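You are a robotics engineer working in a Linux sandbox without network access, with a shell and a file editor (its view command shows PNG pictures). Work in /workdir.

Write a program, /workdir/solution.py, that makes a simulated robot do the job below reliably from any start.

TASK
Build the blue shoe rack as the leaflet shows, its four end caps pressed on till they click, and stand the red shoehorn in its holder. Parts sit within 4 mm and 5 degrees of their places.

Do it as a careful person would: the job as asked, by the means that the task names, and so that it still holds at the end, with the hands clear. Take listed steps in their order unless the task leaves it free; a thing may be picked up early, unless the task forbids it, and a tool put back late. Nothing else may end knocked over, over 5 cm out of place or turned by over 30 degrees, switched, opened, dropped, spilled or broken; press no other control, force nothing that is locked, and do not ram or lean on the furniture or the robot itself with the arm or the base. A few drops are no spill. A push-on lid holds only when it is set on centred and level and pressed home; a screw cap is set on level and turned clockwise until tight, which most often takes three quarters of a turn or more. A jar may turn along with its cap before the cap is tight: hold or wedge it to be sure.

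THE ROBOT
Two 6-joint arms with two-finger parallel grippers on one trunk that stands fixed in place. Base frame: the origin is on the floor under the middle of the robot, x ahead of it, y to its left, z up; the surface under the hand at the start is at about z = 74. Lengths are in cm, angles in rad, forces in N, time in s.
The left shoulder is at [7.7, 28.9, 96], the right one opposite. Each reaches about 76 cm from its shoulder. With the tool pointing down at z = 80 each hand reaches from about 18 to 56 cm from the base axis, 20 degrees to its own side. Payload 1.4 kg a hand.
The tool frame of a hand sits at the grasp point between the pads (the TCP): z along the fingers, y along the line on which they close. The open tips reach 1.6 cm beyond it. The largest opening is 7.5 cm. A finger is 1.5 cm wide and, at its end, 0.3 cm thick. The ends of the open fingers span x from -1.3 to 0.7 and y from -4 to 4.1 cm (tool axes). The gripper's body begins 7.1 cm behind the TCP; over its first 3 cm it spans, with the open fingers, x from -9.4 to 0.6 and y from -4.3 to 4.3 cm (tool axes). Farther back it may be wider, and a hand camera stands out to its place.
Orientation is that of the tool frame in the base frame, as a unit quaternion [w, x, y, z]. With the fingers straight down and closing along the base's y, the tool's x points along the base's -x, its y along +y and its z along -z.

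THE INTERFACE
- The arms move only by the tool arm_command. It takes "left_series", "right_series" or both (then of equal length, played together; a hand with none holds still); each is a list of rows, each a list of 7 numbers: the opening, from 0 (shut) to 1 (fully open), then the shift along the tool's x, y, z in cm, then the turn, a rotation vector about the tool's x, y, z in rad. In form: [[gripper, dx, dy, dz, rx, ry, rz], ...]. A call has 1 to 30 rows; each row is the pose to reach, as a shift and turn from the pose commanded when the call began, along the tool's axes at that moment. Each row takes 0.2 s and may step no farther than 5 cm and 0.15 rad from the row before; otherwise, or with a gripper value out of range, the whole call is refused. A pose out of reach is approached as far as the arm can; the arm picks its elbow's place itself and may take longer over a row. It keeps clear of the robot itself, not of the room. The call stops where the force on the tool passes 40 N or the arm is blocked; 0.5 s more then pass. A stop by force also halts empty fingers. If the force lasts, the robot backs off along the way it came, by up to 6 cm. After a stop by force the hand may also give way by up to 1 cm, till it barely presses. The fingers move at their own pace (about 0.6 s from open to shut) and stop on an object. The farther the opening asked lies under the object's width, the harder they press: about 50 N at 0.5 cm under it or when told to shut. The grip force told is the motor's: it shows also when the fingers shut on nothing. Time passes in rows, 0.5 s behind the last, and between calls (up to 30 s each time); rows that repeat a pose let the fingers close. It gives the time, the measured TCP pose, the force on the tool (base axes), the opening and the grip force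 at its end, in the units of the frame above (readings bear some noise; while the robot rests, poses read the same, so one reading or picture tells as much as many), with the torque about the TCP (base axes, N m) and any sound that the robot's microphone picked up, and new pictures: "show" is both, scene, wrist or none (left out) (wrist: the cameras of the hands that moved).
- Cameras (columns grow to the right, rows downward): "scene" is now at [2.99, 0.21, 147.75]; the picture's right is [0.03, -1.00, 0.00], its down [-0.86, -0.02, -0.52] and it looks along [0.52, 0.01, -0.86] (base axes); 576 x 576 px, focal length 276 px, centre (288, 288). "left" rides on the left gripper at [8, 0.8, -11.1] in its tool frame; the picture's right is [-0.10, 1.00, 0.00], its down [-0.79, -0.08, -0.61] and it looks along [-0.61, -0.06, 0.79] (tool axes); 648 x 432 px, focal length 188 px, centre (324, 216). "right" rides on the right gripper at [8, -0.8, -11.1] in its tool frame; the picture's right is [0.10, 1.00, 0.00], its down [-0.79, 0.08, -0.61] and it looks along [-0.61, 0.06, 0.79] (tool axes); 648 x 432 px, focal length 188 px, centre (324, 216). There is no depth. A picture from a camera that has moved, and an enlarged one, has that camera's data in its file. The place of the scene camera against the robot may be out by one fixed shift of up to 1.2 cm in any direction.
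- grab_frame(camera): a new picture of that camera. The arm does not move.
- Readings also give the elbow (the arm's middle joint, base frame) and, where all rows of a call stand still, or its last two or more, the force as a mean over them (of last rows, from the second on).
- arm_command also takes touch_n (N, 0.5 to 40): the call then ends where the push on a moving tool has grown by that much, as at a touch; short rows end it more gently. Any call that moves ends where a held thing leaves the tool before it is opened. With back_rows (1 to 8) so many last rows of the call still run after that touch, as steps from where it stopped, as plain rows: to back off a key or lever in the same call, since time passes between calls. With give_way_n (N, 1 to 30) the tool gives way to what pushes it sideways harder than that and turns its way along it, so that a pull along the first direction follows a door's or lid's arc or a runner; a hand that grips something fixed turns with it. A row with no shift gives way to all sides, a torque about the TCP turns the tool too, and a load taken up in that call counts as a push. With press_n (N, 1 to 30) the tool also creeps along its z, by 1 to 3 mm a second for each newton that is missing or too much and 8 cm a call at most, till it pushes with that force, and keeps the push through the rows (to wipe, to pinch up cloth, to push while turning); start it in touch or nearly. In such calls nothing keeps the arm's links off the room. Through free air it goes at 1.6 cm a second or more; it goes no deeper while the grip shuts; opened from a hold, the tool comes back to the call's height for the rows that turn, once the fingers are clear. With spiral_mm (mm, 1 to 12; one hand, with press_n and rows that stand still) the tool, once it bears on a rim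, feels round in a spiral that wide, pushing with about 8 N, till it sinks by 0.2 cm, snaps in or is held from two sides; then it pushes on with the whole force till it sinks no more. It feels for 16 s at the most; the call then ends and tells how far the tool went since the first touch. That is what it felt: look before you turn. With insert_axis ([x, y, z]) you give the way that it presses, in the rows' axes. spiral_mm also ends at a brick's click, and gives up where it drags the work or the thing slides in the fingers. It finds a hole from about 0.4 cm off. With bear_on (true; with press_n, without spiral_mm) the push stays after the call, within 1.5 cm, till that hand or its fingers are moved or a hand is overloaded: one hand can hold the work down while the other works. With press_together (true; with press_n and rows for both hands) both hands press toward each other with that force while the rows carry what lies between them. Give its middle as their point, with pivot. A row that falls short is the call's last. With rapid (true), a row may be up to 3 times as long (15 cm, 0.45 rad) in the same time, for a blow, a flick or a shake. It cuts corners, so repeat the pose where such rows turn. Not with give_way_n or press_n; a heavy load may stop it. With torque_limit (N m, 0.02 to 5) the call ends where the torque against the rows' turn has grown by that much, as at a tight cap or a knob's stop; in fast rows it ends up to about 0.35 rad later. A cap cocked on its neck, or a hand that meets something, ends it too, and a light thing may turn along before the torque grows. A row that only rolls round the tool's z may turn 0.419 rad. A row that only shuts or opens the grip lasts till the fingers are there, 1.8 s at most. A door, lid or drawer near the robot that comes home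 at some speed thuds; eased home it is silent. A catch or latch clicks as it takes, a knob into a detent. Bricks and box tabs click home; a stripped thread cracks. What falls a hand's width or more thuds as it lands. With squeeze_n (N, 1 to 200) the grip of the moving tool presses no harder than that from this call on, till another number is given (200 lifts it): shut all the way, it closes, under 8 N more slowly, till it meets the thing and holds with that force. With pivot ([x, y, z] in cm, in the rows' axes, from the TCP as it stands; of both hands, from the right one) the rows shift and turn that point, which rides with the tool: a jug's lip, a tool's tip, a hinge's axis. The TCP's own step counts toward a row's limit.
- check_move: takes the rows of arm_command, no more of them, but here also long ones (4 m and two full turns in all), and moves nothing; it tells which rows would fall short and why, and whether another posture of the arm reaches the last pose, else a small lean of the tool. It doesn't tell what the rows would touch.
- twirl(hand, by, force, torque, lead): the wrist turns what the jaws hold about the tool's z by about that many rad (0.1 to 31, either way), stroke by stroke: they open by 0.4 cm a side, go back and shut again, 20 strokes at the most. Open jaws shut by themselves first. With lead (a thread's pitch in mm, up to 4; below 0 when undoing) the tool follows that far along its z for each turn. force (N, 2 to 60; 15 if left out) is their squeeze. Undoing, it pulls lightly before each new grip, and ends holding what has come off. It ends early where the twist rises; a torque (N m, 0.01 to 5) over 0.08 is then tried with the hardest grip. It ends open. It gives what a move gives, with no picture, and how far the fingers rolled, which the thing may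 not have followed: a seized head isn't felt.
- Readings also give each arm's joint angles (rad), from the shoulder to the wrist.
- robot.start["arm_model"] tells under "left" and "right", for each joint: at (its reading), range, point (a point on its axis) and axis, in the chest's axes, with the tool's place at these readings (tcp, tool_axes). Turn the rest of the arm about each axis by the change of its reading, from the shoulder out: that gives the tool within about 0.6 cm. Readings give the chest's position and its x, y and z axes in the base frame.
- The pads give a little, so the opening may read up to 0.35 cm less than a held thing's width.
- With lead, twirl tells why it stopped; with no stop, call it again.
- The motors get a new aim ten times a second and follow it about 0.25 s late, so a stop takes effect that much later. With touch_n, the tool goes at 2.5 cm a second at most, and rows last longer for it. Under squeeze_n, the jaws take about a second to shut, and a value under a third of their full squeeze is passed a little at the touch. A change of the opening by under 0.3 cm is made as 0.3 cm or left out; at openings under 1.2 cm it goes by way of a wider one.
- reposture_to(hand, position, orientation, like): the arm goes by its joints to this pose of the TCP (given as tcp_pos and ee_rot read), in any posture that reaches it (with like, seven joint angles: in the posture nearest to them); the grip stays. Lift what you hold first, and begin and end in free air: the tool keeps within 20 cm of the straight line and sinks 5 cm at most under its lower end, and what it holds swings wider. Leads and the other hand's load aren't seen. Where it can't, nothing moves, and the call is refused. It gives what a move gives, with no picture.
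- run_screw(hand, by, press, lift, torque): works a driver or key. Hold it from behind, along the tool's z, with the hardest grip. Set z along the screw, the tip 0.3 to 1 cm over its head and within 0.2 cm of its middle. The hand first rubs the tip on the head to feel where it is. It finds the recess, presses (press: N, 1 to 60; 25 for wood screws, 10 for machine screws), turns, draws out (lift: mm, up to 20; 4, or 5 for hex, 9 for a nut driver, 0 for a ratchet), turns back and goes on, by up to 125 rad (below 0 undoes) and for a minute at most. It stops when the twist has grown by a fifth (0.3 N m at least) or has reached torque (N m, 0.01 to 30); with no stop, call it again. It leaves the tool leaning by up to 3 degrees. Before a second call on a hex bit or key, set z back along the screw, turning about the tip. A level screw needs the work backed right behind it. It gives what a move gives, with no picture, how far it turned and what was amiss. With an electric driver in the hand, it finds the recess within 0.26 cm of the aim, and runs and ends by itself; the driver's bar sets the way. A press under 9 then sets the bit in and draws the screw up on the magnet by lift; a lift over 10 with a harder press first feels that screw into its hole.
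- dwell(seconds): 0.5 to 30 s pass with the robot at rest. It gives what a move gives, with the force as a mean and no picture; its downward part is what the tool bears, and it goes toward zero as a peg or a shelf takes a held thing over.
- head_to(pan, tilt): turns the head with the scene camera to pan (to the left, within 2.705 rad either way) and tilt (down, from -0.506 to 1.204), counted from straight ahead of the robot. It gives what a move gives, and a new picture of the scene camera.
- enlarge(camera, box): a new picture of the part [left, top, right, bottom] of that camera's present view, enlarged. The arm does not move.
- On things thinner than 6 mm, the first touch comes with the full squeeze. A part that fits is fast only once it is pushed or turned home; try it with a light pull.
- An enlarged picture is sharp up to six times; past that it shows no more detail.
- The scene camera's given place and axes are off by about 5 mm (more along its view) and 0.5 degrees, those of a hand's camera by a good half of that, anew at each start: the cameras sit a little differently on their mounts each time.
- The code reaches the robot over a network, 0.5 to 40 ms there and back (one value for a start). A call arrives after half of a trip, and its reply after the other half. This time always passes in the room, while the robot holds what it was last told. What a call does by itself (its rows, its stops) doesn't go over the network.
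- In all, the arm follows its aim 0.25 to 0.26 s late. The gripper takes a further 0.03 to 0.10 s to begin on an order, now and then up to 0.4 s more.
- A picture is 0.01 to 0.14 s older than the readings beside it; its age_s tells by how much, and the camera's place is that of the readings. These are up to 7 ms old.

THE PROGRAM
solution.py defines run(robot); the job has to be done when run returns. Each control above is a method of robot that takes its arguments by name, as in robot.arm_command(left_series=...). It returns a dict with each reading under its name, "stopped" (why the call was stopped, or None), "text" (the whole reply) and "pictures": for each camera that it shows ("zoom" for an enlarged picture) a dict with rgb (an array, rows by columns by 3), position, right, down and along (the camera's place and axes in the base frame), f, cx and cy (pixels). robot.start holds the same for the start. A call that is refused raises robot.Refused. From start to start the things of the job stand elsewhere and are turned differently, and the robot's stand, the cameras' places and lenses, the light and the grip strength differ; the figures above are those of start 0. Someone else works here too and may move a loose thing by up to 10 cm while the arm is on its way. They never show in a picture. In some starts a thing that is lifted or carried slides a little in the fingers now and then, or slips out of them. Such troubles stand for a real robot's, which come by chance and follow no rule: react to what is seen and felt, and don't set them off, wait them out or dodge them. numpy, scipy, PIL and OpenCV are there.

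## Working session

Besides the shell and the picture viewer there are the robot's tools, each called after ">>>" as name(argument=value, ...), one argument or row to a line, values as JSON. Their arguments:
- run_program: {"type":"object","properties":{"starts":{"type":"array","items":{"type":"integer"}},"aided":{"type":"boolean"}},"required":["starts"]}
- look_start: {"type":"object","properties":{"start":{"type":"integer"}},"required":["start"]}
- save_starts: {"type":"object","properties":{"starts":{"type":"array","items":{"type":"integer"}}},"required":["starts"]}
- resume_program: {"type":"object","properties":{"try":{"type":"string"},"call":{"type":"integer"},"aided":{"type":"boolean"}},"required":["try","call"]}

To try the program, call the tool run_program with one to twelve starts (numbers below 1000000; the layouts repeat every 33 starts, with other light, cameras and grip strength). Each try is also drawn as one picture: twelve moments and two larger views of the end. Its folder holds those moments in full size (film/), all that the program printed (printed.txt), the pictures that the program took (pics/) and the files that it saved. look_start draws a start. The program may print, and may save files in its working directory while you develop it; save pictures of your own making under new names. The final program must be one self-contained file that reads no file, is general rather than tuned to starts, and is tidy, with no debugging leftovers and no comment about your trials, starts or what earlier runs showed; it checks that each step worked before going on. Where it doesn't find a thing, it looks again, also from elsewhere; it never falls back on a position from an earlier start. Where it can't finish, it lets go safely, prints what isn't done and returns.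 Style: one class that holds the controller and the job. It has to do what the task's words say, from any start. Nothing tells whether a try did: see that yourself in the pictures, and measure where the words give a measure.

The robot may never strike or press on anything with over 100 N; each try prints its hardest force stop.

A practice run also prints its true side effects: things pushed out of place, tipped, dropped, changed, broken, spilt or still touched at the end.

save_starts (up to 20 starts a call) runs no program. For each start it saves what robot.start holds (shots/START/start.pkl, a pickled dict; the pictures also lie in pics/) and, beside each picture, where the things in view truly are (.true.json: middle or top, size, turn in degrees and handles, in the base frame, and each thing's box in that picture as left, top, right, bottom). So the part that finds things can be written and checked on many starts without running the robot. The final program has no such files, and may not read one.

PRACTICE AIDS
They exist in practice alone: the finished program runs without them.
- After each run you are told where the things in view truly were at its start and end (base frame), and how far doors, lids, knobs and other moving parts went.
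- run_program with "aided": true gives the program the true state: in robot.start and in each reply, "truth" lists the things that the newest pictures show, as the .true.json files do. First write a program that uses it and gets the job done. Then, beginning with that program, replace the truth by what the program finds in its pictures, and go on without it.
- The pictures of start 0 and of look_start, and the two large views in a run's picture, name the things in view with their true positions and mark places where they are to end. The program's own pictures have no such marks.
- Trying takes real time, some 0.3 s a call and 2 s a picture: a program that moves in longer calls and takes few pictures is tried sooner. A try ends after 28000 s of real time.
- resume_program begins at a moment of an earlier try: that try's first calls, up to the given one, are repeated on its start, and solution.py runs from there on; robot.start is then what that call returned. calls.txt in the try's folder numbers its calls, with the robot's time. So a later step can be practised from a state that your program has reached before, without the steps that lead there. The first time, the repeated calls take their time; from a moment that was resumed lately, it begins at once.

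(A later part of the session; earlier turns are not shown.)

View /workdir/pics/t.png

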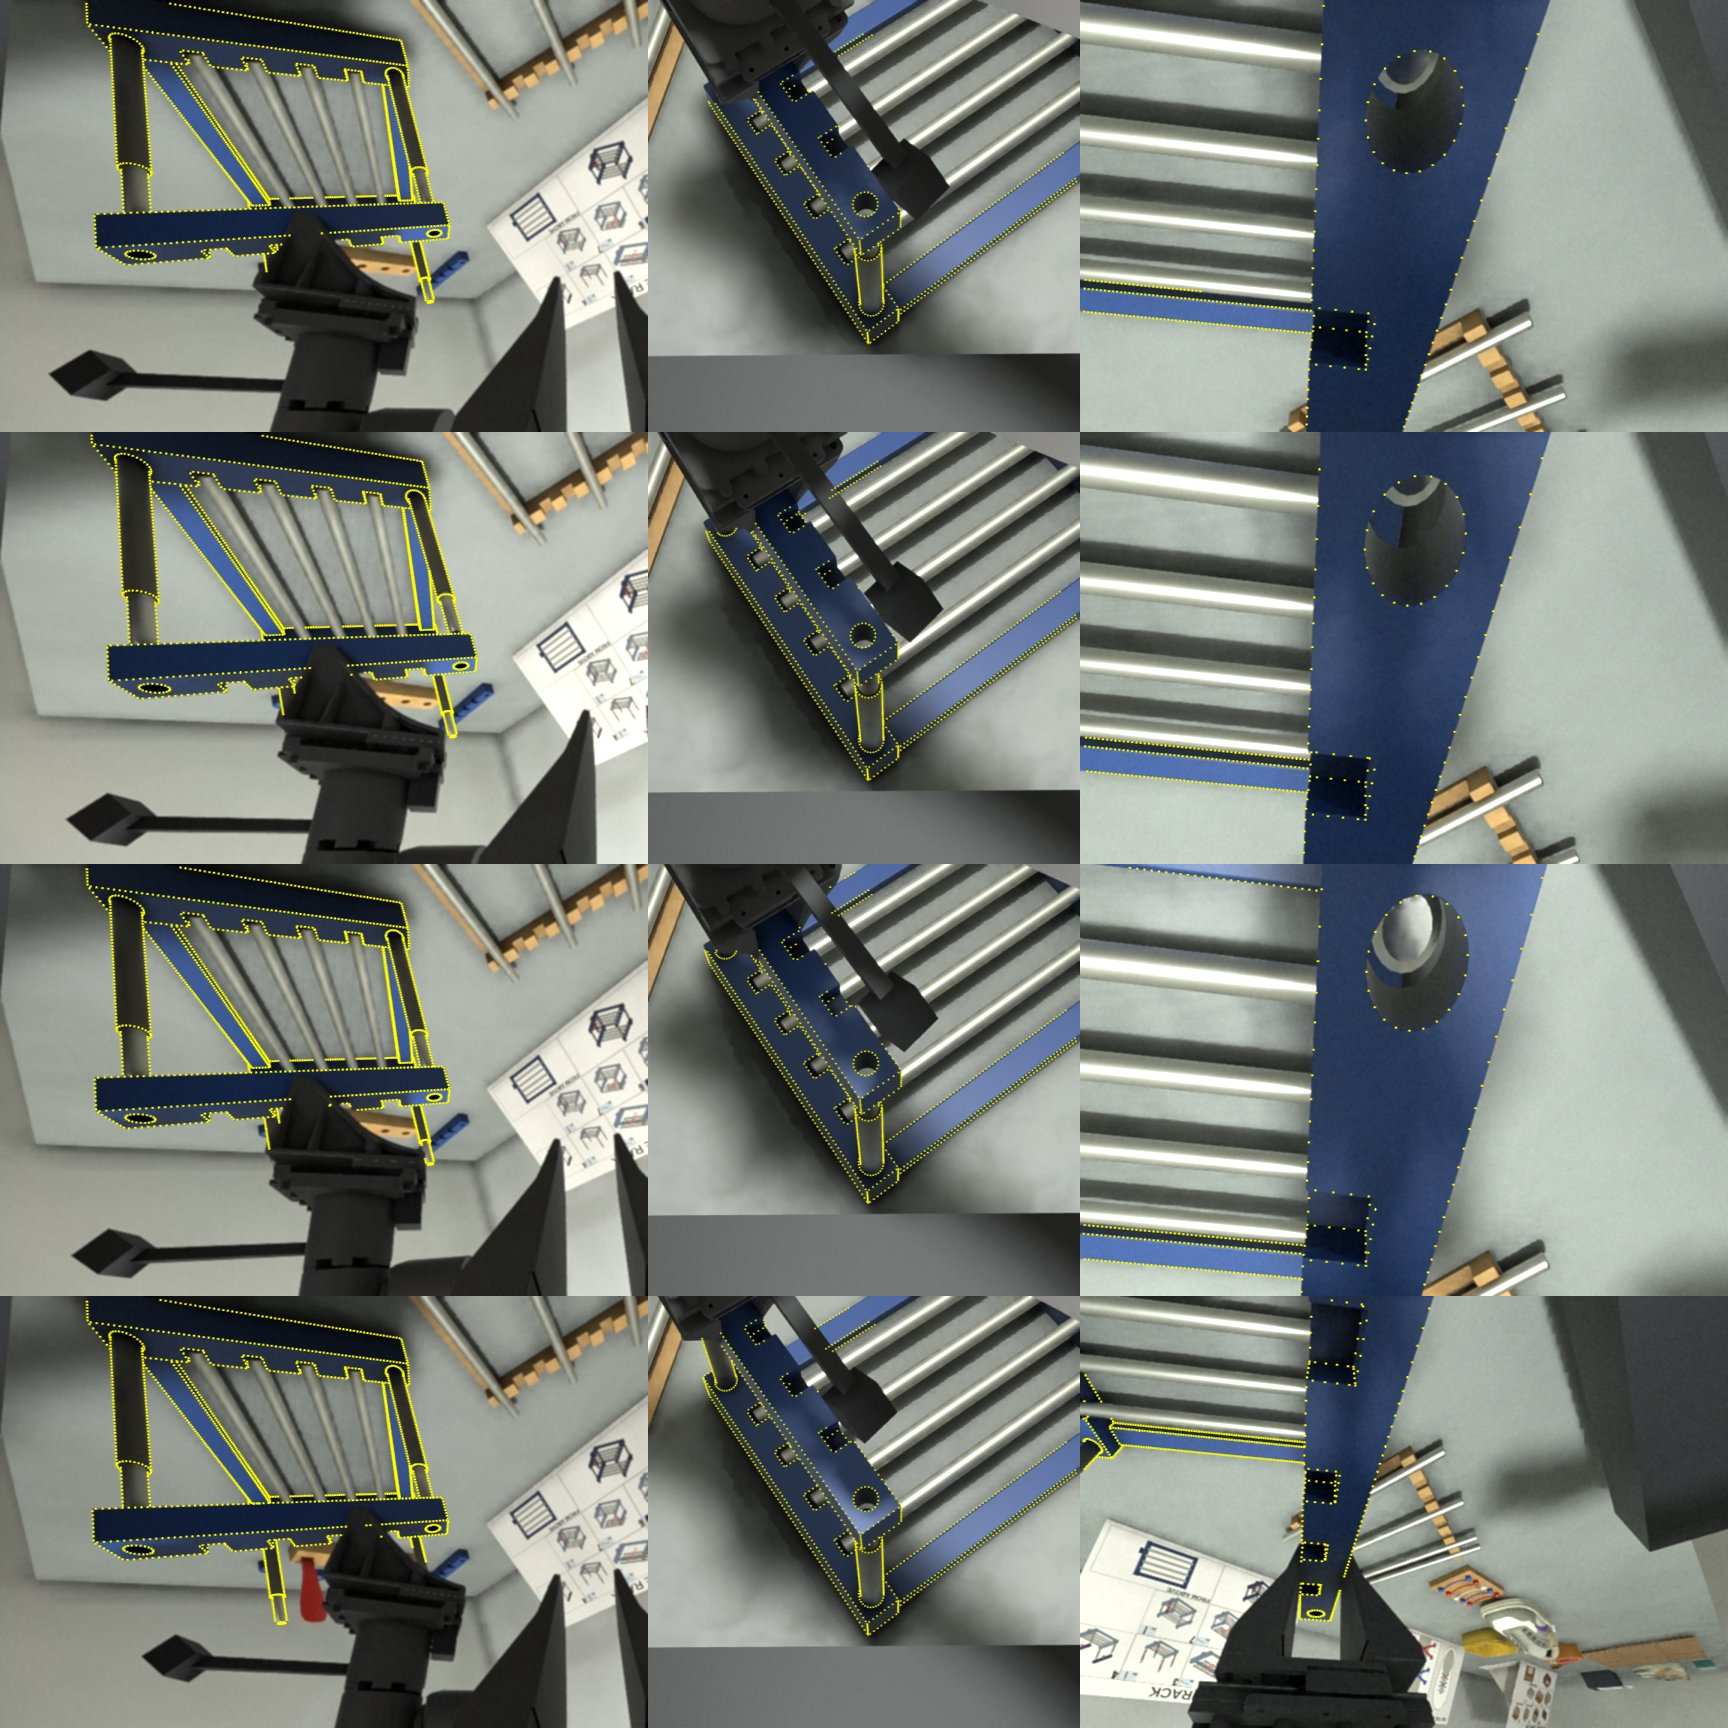

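```bash
cd /workdir && cp -r src old/src_027 && cat dev/ed.py && sed -n 1,124p src/a_geom.py && sed -n 120,178p src/b_shapes.py; cd dev; python3 - <<'E'
import glob,re,collections
st=collections.defaultdict(list)
for d in sorted(glob.glob('/workdir/runs/02[1-7]_*')):
    n=None
    for l in open(d+'/log.txt'):
        if ' insert ' in l: 
            k=l.split()[3].split('(')[0]; st[k].append(0)
        if 'LOWER' in l: st[k][-1]+=1
for k,v in st.items(): print(k,sorted(collections.Counter(v).items()))
E
```

```text
def sub(f,a,b,n=1):
    f={'A':'a_geom','B':'b_shapes','C':'c_fit','D':'d_kin','F':'e_find','P':'e_plan','J':'f_job'}.get(f,f)
    f='/workdir/src/%s.py'%f if '/' not in f else f
    s=open(f).read(); assert a in s,(f,a); assert n!=1 or s.count(a)==1,('ambiguous',a); open(f,'w').write(s.replace(a,b))
def between(f,a,b,new):
    f='/workdir/src/%s.py'%{'A':'a_geom','B':'b_shapes','C':'c_fit','D':'d_kin','F':'e_find','P':'e_plan','J':'f_job'}[f]
    s=open(f).read(); i=s.index(a); j=s.index(b,i); open(f,'w').write(s[:i]+new+s[j:])
"""Builds the blue shoe rack of the leaflet and stands the shoehorn in its holder.

Every part is found by fitting its outline to the camera pictures, and is steered to its seat by
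what the cameras see. Lengths are in cm, angles in rad, poses are 4 x 4 matrices.
"""
import contextlib
import itertools
import re
from collections import namedtuple

import cv2
import numpy as np
from scipy import ndimage
from scipy.linalg import block_diag
from scipy.sparse import csgraph, csr_matrix
from scipy.spatial import ConvexHull
from scipy.spatial.transform import Rotation

TABLE = 74.0
QUARTER = np.pi / 2
UP = np.array([0.0, 0.0, 1.0])


# ---------------------------------------------------------------- poses

def turn(vector):
    return Rotation.from_rotvec(vector).as_matrix()


def spin(axis, angle):
    """Turns about a coordinate axis, for an array of angles."""
    angle = np.asarray(angle, float)
    R = np.zeros(angle.shape + (3, 3))
    i, j = (axis + 1) % 3, (axis + 2) % 3
    R[..., axis, axis] = 1
    R[..., i, i] = R[..., j, j] = np.cos(angle)
    R[..., j, i], R[..., i, j] = np.sin(angle), -np.sin(angle)
    return R


def pose(place=(0, 0, 0), axes=np.eye(3)):
    place = np.asarray(place, float)
    T = np.zeros(np.broadcast_shapes(place.shape[:-1], axes.shape[:-2]) + (4, 4))
    T[..., :3, :3], T[..., :3, 3], T[..., 3, 3] = axes, place, 1
    return T


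def turned(axis, angle):
    return pose(axes=spin(axis, angle))


def flat(x, y, z, yaw=0.0):
    return pose(np.stack(np.broadcast_arrays(x, y, z), -1), spin(2, yaw))


def inv(T):
    return np.linalg.inv(T)


def apply(T, points):
    """Points in the frame of pose T (or of each of many poses), taken to the frame that T is in."""
    points = np.asarray(points, float)
    return points @ np.swapaxes(T[..., :3, :3], -1, -2) + (T[:3, 3] if T.ndim == 2 else T[..., None, :3, 3])


def step(twist):
    return pose(twist[..., :3], turn(twist[..., 3:]))


def gap(A, B):
    """The shift and turn from pose A to pose B, in A's axes."""
    D = inv(A) @ B
    return np.concatenate([D[..., :3, 3], Rotation.from_matrix(D[..., :3, :3]).as_rotvec()], -1)


def between(A, B, shift, angle):
    """Poses that lead straight from A to B, B included, in steps of at most a shift and an angle."""
    way = gap(A, B)
    count = int(max(size(way[:3]) / shift, size(way[3:]) / angle)) + 1
    return list(A @ step(np.outer(np.arange(1, count + 1) / count, way)))


def adjoint(T):
    """Takes small shifts and turns of the frame T to the frame that T is in."""
    R = T[:3, :3]
    return np.block([[R, np.cross(T[:3, 3], R.T).T], [np.zeros((3, 3)), R]])


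def shifted(T, by):
    return pose(T[..., :3, 3] + by, T[..., :3, :3])


def raised(T, by):
    return shifted(T, np.multiply.outer(by, UP))


def moved(T, point, twist):
    """The pose T, turned about a point and shifted, in the room's axes."""
    return pose(point) @ step(twist) @ shifted(T, -point)


def yaw_of(T):
    return np.arctan2(T[..., 1, 0], T[..., 0, 0])


def wrap(angle):
    return (angle + np.pi) % (2 * np.pi) - np.pi


def size(v):
    return np.linalg.norm(v, axis=-1)


def unit(v):
    return np.asarray(v, float) / np.maximum(size(v), 1e-9)[..., None]


def tool(place, yaw=0.0, tilt=0.0):
    """A tool pose with the fingers down, leaning by tilt toward the heading yaw, closing across it."""
    return pose(place, spin(2, yaw) @ spin(1, -np.asarray(tilt)) @ np.diag([-1.0, 1.0, -1.0]))


def degrees(first, last, by):
    return np.radians(np.arange(first, last + by / 2, by))
    teeth = [[(x - 0.775, a, 1.35), (x + 0.775, b, 2.08)] for a, b in zip(ends[::2], ends[1::2])]
    return teeth + [[(x - 0.775, -12.56, 0), (x + 0.775, 12.56, 1.35)]]


def horn_shape():
    """A square stem that flares into a thin blade, hollow toward +x. Each slice gives its height, rim and back."""
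    slices = [(0, 0.4, 0.89, -0.4, 0.89), (4.93, 0.4, 0.89, -0.4, 0.89), (8.0, 0.43, 1.4, -0.32, 0),
              (11.08, 0.58, 1.82, -0.17, 0), (12.5, 0.64, 1.95, -0.13, 0), (13.66, 0.62, 1.83, -0.1, 0),
              (14.6, 0.42, 1.43, -0.1, 0), (15.05, 0.14, 0.68, -0.1, 0)]
    rims, backs = ([[(row[k], side * row[k + 1], row[0]) for row in slices] for side in (-1, 1)] for k in (1, 3))
    lines = chain(rims[0] + rims[1][::-1]) + [back[:2] for back in backs] + chain(backs[0][2:])
    solids = [[rail[k] for rail in rims + backs for k in (n, n + 1)] for n in range(len(slices) - 1)]
    return Shape("red", [[(-0.4, -0.89, 0), (0.4, 0.89, 7)], [(-0.3, -1.9, 7), (0.6, 1.9, 15)]],
                 lines=lines + rectangle(-0.4, 0.4, -0.89, 0.89, 0), solids=solids, match=0.45, rolls=(QUARTER, -QUARTER))


def finger_shape(side):
    slices = [(1.65, -0.6, 0.28), (0.3, -1.8, 0.45), (-0.9, -3.0, 0.85), (-5, -9.3, 2.9), (-6.3, -9.3, 2.9)]
    solids = [[(x, side * y, z) for z, back, thick in part for x in (0.7, back) for y in (0, thick)]
              for part in (slices[:3], slices[2:])]
    outline = [(0.99, 1.29, -3.3), (0.61, 0.745, -0.9), (0.78, 0.4, 0.3), (0.65, 0.277, 1.6), (0.65, 0, 1.6),
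               (-0.43, 0, 1.6), (-1.62, 0, 0.3), (-2.39, 0, -0.9), (-3.6, 0, -2.8)]
    return Shape("grey", solids=solids, lines=chain([(x, side * y, z) for x, y, z in outline]), spacing=0.12)


NOTCHES = (-6.0, -2.0, 2.0, 6.0)
SPAN, PITCH, SLOT = 13.5, 9.8, (15.8, -4.0)
FOOT_TOP, FRAME_TOP, NOTCH_DEPTH, FLOOR, STAND_FLOOR = 3.6, 2.6, 1.3, 0.8, 0.6
POST_LENGTH, SHOULDER, RAIL_HALF, RAIL_RADIUS, CAP_HEIGHT = 19.1, 15.0, 13.35, 0.65, 2.08
TRAY_SLOTS = (np.arange(8) - 3.5) * 3.1
STAND_SLOTS = (np.arange(5) - 2) * 4.7
HOLES = [(x, y) for x in (-SPAN, SPAN) for y in (-PITCH, PITCH)]

CROSSBARS = [[(1.285 - SPAN, y - 1.045, 0.09), (SPAN - 1.285, y + 1.045, 1.17)] for y in (-PITCH, PITCH)]
HOLDER = [(SPAN + 1.285, -5.56, 0.09), (16.71, -2.44, 3.52)]
FOOT = Shape("blue", [[(x - 1.3, -11.2, 0), (x + 1.3, 11.2, FOOT_TOP)] for x in (-SPAN, SPAN)] + CROSSBARS + [HOLDER],
             boxes=notched_bar(SPAN, -1, 0.09, 3.57) + notched_bar(-SPAN, 1, 0.09, 3.57) + CROSSBARS + [HOLDER],
             rings=[(x, y, FOOT_TOP, 0.85) for x, y in HOLES],
             lines=rectangle(SLOT[0] - 0.485, SLOT[0] + 0.485, SLOT[1] - 0.985, SLOT[1] + 0.985, 3.54))
FRAME = Shape("blue", [(-1.3, -11.2, 0), (1.3, 11.2, FRAME_TOP)], boxes=notched_bar(0, -1, 0.02, 2.58),
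              rings=[(0, y, z, 0.65) for y in (-PITCH, PITCH) for z in (0, FRAME_TOP)], rolls=(0, QUARTER, -QUARTER, np.pi))
RAIL = Shape("grey", column(-RAIL_HALF, RAIL_HALF, RAIL_RADIUS), rods=[(-RAIL_HALF, RAIL_HALF, RAIL_RADIUS)],
             rings=[(0, 0, z, RAIL_RADIUS) for z in (-RAIL_HALF, RAIL_HALF)], rolls=(QUARTER,))
POST = Shape("grey", [column(0, SHOULDER, 0.78), column(SHOULDER, POST_LENGTH, 0.61)],
             rods=[(0, SHOULDER, 0.78), (SHOULDER, POST_LENGTH - 0.25, 0.61)],
             rings=[(0, 0, 0, 0.78), (0, 0, SHOULDER, 0.78), (0, 0, POST_LENGTH, 0.38)], rolls=(QUARTER,))
CAP = Shape("blue", column(0, CAP_HEIGHT, 1.0), rods=[(0, 1.76, 1.0)], spacing=0.15, rolls=(0, QUARTER, np.pi),
            rings=[(0, 0, 0, 0.66), (0, 0, 0, 1.0), (0, 0, 1.76, 1.0), (0, 0, CAP_HEIGHT, 0.695)],
            solids=[np.vstack([prism(0, 1.76, 0.97), prism(0, CAP_HEIGHT, 0.67)])])
HORN = horn_shape()
TRAY_BARS = [[(-8.725, a, 0), (8.725, b, 0.85)] for a, b in ((-12.56, -11.18), (11.18, 12.56))]
TRAY = Shape("wood", [[(x - 0.775, -12.56, 0), (x + 0.775, 12.56, 2.08)] for x in (-9.5, 9.5)] + TRAY_BARS,
             boxes=comb(-9.5) + comb(9.5) + TRAY_BARS, match=0.5)
STAND_BOX = [(-11.4, -2.4, 0), (11.4, 2.4, 2.97)]
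STAND = Shape("wood", STAND_BOX, boxes=STAND_BOX)
LEAFLET = Shape("grey", [(-0.3, -21.5, 0), (15, 21.5, 31)], solids=[corners((0.1, -21.3, 0), (0.4, 21.3, 30.5))],
                lines=chain([(0, -21.3, 0), (0, 21.3, 0), (0, 21.3, 30.5), (0, -21.3, 30.5), (0, -21.3, 0)]))
HAND = Shape("grey", solids=[corners((-9.4, -4.4, -8.4), (0.8, 4.4, -6.0)), prism(-18, -8, 3.0) - [4.4, 0, 0]])
FINGERS = [finger_shape(side) for side in (-1, 1)]
rail [(0, 36), (1, 375), (2, 16), (3, 1)]
post [(1, 174), (2, 33), (3, 7), (4, 2)]
side [(0, 3), (1, 101), (2, 1), (12, 15)]
end [(0, 1), (1, 186), (2, 2)]
shoehorn [(1, 29), (2, 5), (3, 2), (4, 1)]
```

```bash
cd /workdir; for d in runs/02[1-7]_*; do n=$(grep -c "Setback: the side frame would not" $d/printed.txt); [ $n -gt 0 ] && echo $d $n; done; grep -h "LOWER side" runs/02[134]_*/log.txt | sed -E 's/ +/ /g' | awk '{print}' | grep -v "got [34]" | head -40
```

```text
runs/023_start10 8
runs/023_start3 6
runs/027_start44 1
 883 LOWER side frame from [-0.01 0.06 0.34 0. 0.04 0.35] got 0.04 of 4.1 trail [-0.06 0.04 0.6 ] F [2.8 4.7 2.2] -> [ 2.5 3.9 10.1]
 900 LOWER side frame from [0.01 0.09 0.44 0.05 0.04 0.41] got 0.05 of 4.1 trail [-0. -0.03 0.59] F [3.5 5.6 1.1] -> [ 2.6 3.4 11.5]
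 916 LOWER side frame from [0.04 0.04 0.17 0.03 0.06 0.14] got 0.05 of 4.1 trail [-0.04 0.04 0.6 ] F [3.9 6.1 1.4] -> [-2.8 -4.9 6.1]
 939 LOWER side frame from [0. 0.11 0.27 0.01 0.11 0.31] got 0.03 of 4.1 trail [-0.05 0.04 0.62] F [3.3 6.5 0.6] -> [ 2.2 3.5 10.6]
 954 LOWER side frame from [-0.07 -0.09 0.25 -0.11 -0.03 0.36] got 0.04 of 4.1 trail [-0.01 -0.02 0.6 ] F [ 0.7 0.5 -1.9] -> [ 1. 2.5 11.5]
 969 LOWER side frame from [ 0. 0.07 0.43 -0.01 0.09 0.44] got 0.04 of 4.1 trail [0.02 0.1 0.61] F [3.2 4.9 0.8] -> [1.8 2.6 9.4]
 986 LOWER side frame from [ 0.02 0. 0.4 0.02 -0. 0.39] got 0.14 of 4.1 trail [0.32 0.44 1.05] F [2.9 5.3 0.3] -> [ 0.1 0.4 16.4]
1004 LOWER side frame from [ 0.02 -0.08 0.21 -0. -0.04 0.23] got -0.00 of 4.1 trail [0.12 0.25 0.65] F [3.8 4. 0.8] -> [ 1.4 3. 11.1]
1020 LOWER side frame from [-0.06 -0.01 0.31 -0.07 0. 0.31] got 0.01 of 4.1 trail [0.14 0.3 0.63] F [2.3 5.7 0.4] -> [ 2.1 2.6 10.5]
1036 LOWER side frame from [ 0.01 0.04 0.33 0.06 -0.02 0.33] got 0.02 of 4.1 trail [0.04 0.4 0.63] F [1.9 5.5 1. ] -> [ 1.1 2.3 10.2]
1056 LOWER side frame from [-0.02 0.01 0.14 -0.02 0.01 0.11] got -0.02 of 4.1 trail [0.17 0.29 0.67] F [2.6 4.5 2.8] -> [ 0.4 3. 11. ]
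1072 LOWER side frame from [-0.03 0.01 0.55 0.04 -0.07 0.54] got 0.03 of 4.1 trail [0.29 0.42 0.62] F [-1.6 0. 1.3] -> [ 0.4 1.2 10.8]
1212 LOWER side frame from [-0.08 -0.06 0.36 -0.04 -0.1 0.27] got 0.13 of 4.1 trail [0. 0.03 0.54] F [ 0.6 -4.2 0.3] -> [-0.3 -2.1 12.6]
1227 LOWER side frame from [-0.01 0.1 0.18 -0.01 0.1 0.17] got 0.08 of 4.1 trail [0.1 0.1 0.6] F [ 2.4 -6.1 0.8] -> [-1.3 0.5 11.4]
1243 LOWER side frame from [-0.05 0.03 0.37 -0.01 -0.01 0.33] got 0.09 of 4.1 trail [0.03 0.07 0.58] F [ 1.5 -4.9 0.6] -> [ 0.7 -2.2 11.9]
1258 LOWER side frame from [0.09 0.02 0.59 0.09 0.02 0.55] got 0.21 of 4.1 trail [0.25 0.12 1.02] F [ 2.4 -5. 0.8] -> [ 0.2 -0.9 18. ]
1275 LOWER side frame from [ 0.02 -0.07 0.34 -0.03 -0.02 0.36] got 0.24 of 4.1 trail [0.33 0.23 0.99] F [ 0.7 -4.3 0.8] -> [-0.9 -0.7 20.8]
1291 LOWER side frame from [ 0.08 -0.01 0.23 0.09 -0.01 0.29] got 0.11 of 4.1 trail [0.06 0.1 0.56] F [ 2.3 -5. 0.8] -> [-0.1 -1.9 11.8]
1306 LOWER side frame from [ 0.09 -0.04 0.3 0.1 -0.05 0.3 ] got 0.09 of 4.1 trail [0. 0.1 0.59] F [ 1.6 -4.2 1.7] -> [ 1.5 -2.8 12. ]
1321 LOWER side frame from [-0.09 -0.03 0.54 -0.1 -0.02 0.56] got 0.19 of 4.1 trail [0.35 0.16 1.04] F [-1.4 1.2 -2.3] -> [-0.5 -1.2 18.7]
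1336 LOWER side frame from [ 0.02 -0.04 0.33 0.03 -0.05 0.67] got 0.20 of 4.1 trail [0.33 0.17 1.02] F [ 2.8 -5. 1.2] -> [ 0.6 -1.3 16.6]
1352 LOWER side frame from [-0.09 0.02 0.44 -0.07 -0. 0.43] got 0.08 of 4.1 trail [-0.01 0. 0.58] F [ 1.4 -3.3 0.2] -> [ 0.6 -2. 12.9]
1366 LOWER side frame from [ 0.07 -0.03 0.52 0.04 0.01 0.49] got 0.12 of 4.1 trail [-0.01 0.03 0.55] F [ 1.6 -5.1 0.8] -> [ 0.6 -2.9 13.9]
1382 LOWER side frame from [-0.09 0.02 0.26 -0.09 0.02 0.28] got 0.13 of 4.1 trail [-0.05 0.06 0.54] F [ 1.3 -5.3 0.8] -> [ 1.1 -3.6 13.6]
1507 LOWER side frame from [-0.03 -0.02 0.3 -0.01 -0.04 0.22] got 0.10 of 4.1 trail [-0.01 -0.08 0.59] F [ 4.1 -5.2 -0.3] -> [ 0.6 -2. 13.2]
1523 LOWER side frame from [ 0.01 0.03 0.51 0.05 -0.02 0.52] got 0.08 of 4.1 trail [-0.04 0.04 0.6 ] F [ 0.9 -1.6 0.4] -> [ 0.6 -2.1 13.1]
1539 LOWER side frame from [-0.03 0.02 0.21 -0.02 0. 0.27] got 0.07 of 4.1 trail [ 0.01 -0.04 0.61] F [ 3.1 -5.1 1. ] -> [ 1.3 -1.6 13.4]
1552 LOWER side frame from [ 0.01 0.02 0.48 -0.03 0.07 0.46] got 0.12 of 4.1 trail [0.01 0.03 0.57] F [ 2.2 -4.7 -0.1] -> [ 1.1 -1.5 14.9]
1566 LOWER side frame from [0.03 0.02 0.55 0.04 0. 0.55] got 0.11 of 4.1 trail [0. 0.01 0.57] F [ 2.2 -3.3 1.3] -> [ 0.6 -1.7 14.3]
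1578 LOWER side frame from [-0.03 -0.03 0.51 -0.04 -0.02 0.5 ] got 0.12 of 4.1 trail [-0.02 -0.01 0.56] F [ 3.3 -4.3 1.3] -> [ 0.4 -2.3 14.8]
1593 LOWER side frame from [ 0.01 0.04 0.6 -0.03 0.08 0.57] got 0.23 of 4.1 trail [ 0.07 -0.03 1.02] F [ 3.7 -5.5 0.7] -> [-1.3 -0.3 20. ]
1608 LOWER side frame from [ 0.01 -0. 0.31 0.07 -0.08 0.33] got 0.10 of 4.1 trail [ 0.08 -0.09 0.58] F [ 2.9 -4.8 0.3] -> [ 1.2 -2.3 12.6]
1626 LOWER side frame from [-0.05 -0.05 0.54 -0.04 -0.07 0.51] got 0.11 of 4.1 trail [ 0.12 -0.12 0.58] F [ 1.4 -2.1 1.3] -> [ 0.8 -1.5 14.8]
1641 LOWER side frame from [0. 0.1 0.42 0.04 0.06 0.43] got 0.17 of 4.1 trail [ 0.05 -0.07 1.08] F [ 2.8 -3.7 0.9] -> [ 0.5 -1.8 18.3]
1657 LOWER side frame from [ 0.01 -0.05 0.56 0.03 -0.07 0.55] got 0.12 of 4.1 trail [ 0.07 -0.07 0.55] F [ 1.4 -3. 1. ] -> [ 2.1 -1.7 12.7]
1670 LOWER side frame from [ 0.08 -0.02 0.65 0.04 0.02 0.66] got 0.12 of 4.1 trail [ 0.11 -0.02 0.56] F [ 3. -3.7 1.9] -> [ 0.1 0.1 12.4]
1781 LOWER side frame from [0.05 0.03 0.22 0.02 0.06 0.26] got 0.10 of 4.1 trail [0.09 0.08 0.58] F [ 3.2 -5.5 0.9] -> [ 1.1 -2.3 13. ]
1796 LOWER side frame from [-0.1 0.01 0.22 -0.06 -0.04 0.24] got 0.10 of 4.1 trail [ 0.1 -0.12 0.58] F [ 2.6 -4.4 1.6] -> [ 0.5 -2.5 13.3]
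1810 LOWER side frame from [ 0.02 -0.01 0.35 0.01 0.01 0.3 ] got 0.13 of 4.1 trail [-0.06 -0. 0.55] F [ 1.1 -2.7 0.1] -> [ 0.5 -1.6 12.3]
1824 LOWER side frame from [-0.06 -0.09 0.47 -0.06 -0.1 0.5 ] got 0.26 of 4.1 trail [ 0.13 -0.1 1. ] F [ 2.9 -4.2 0.2] -> [ 0.1 0.2 21.2]
```

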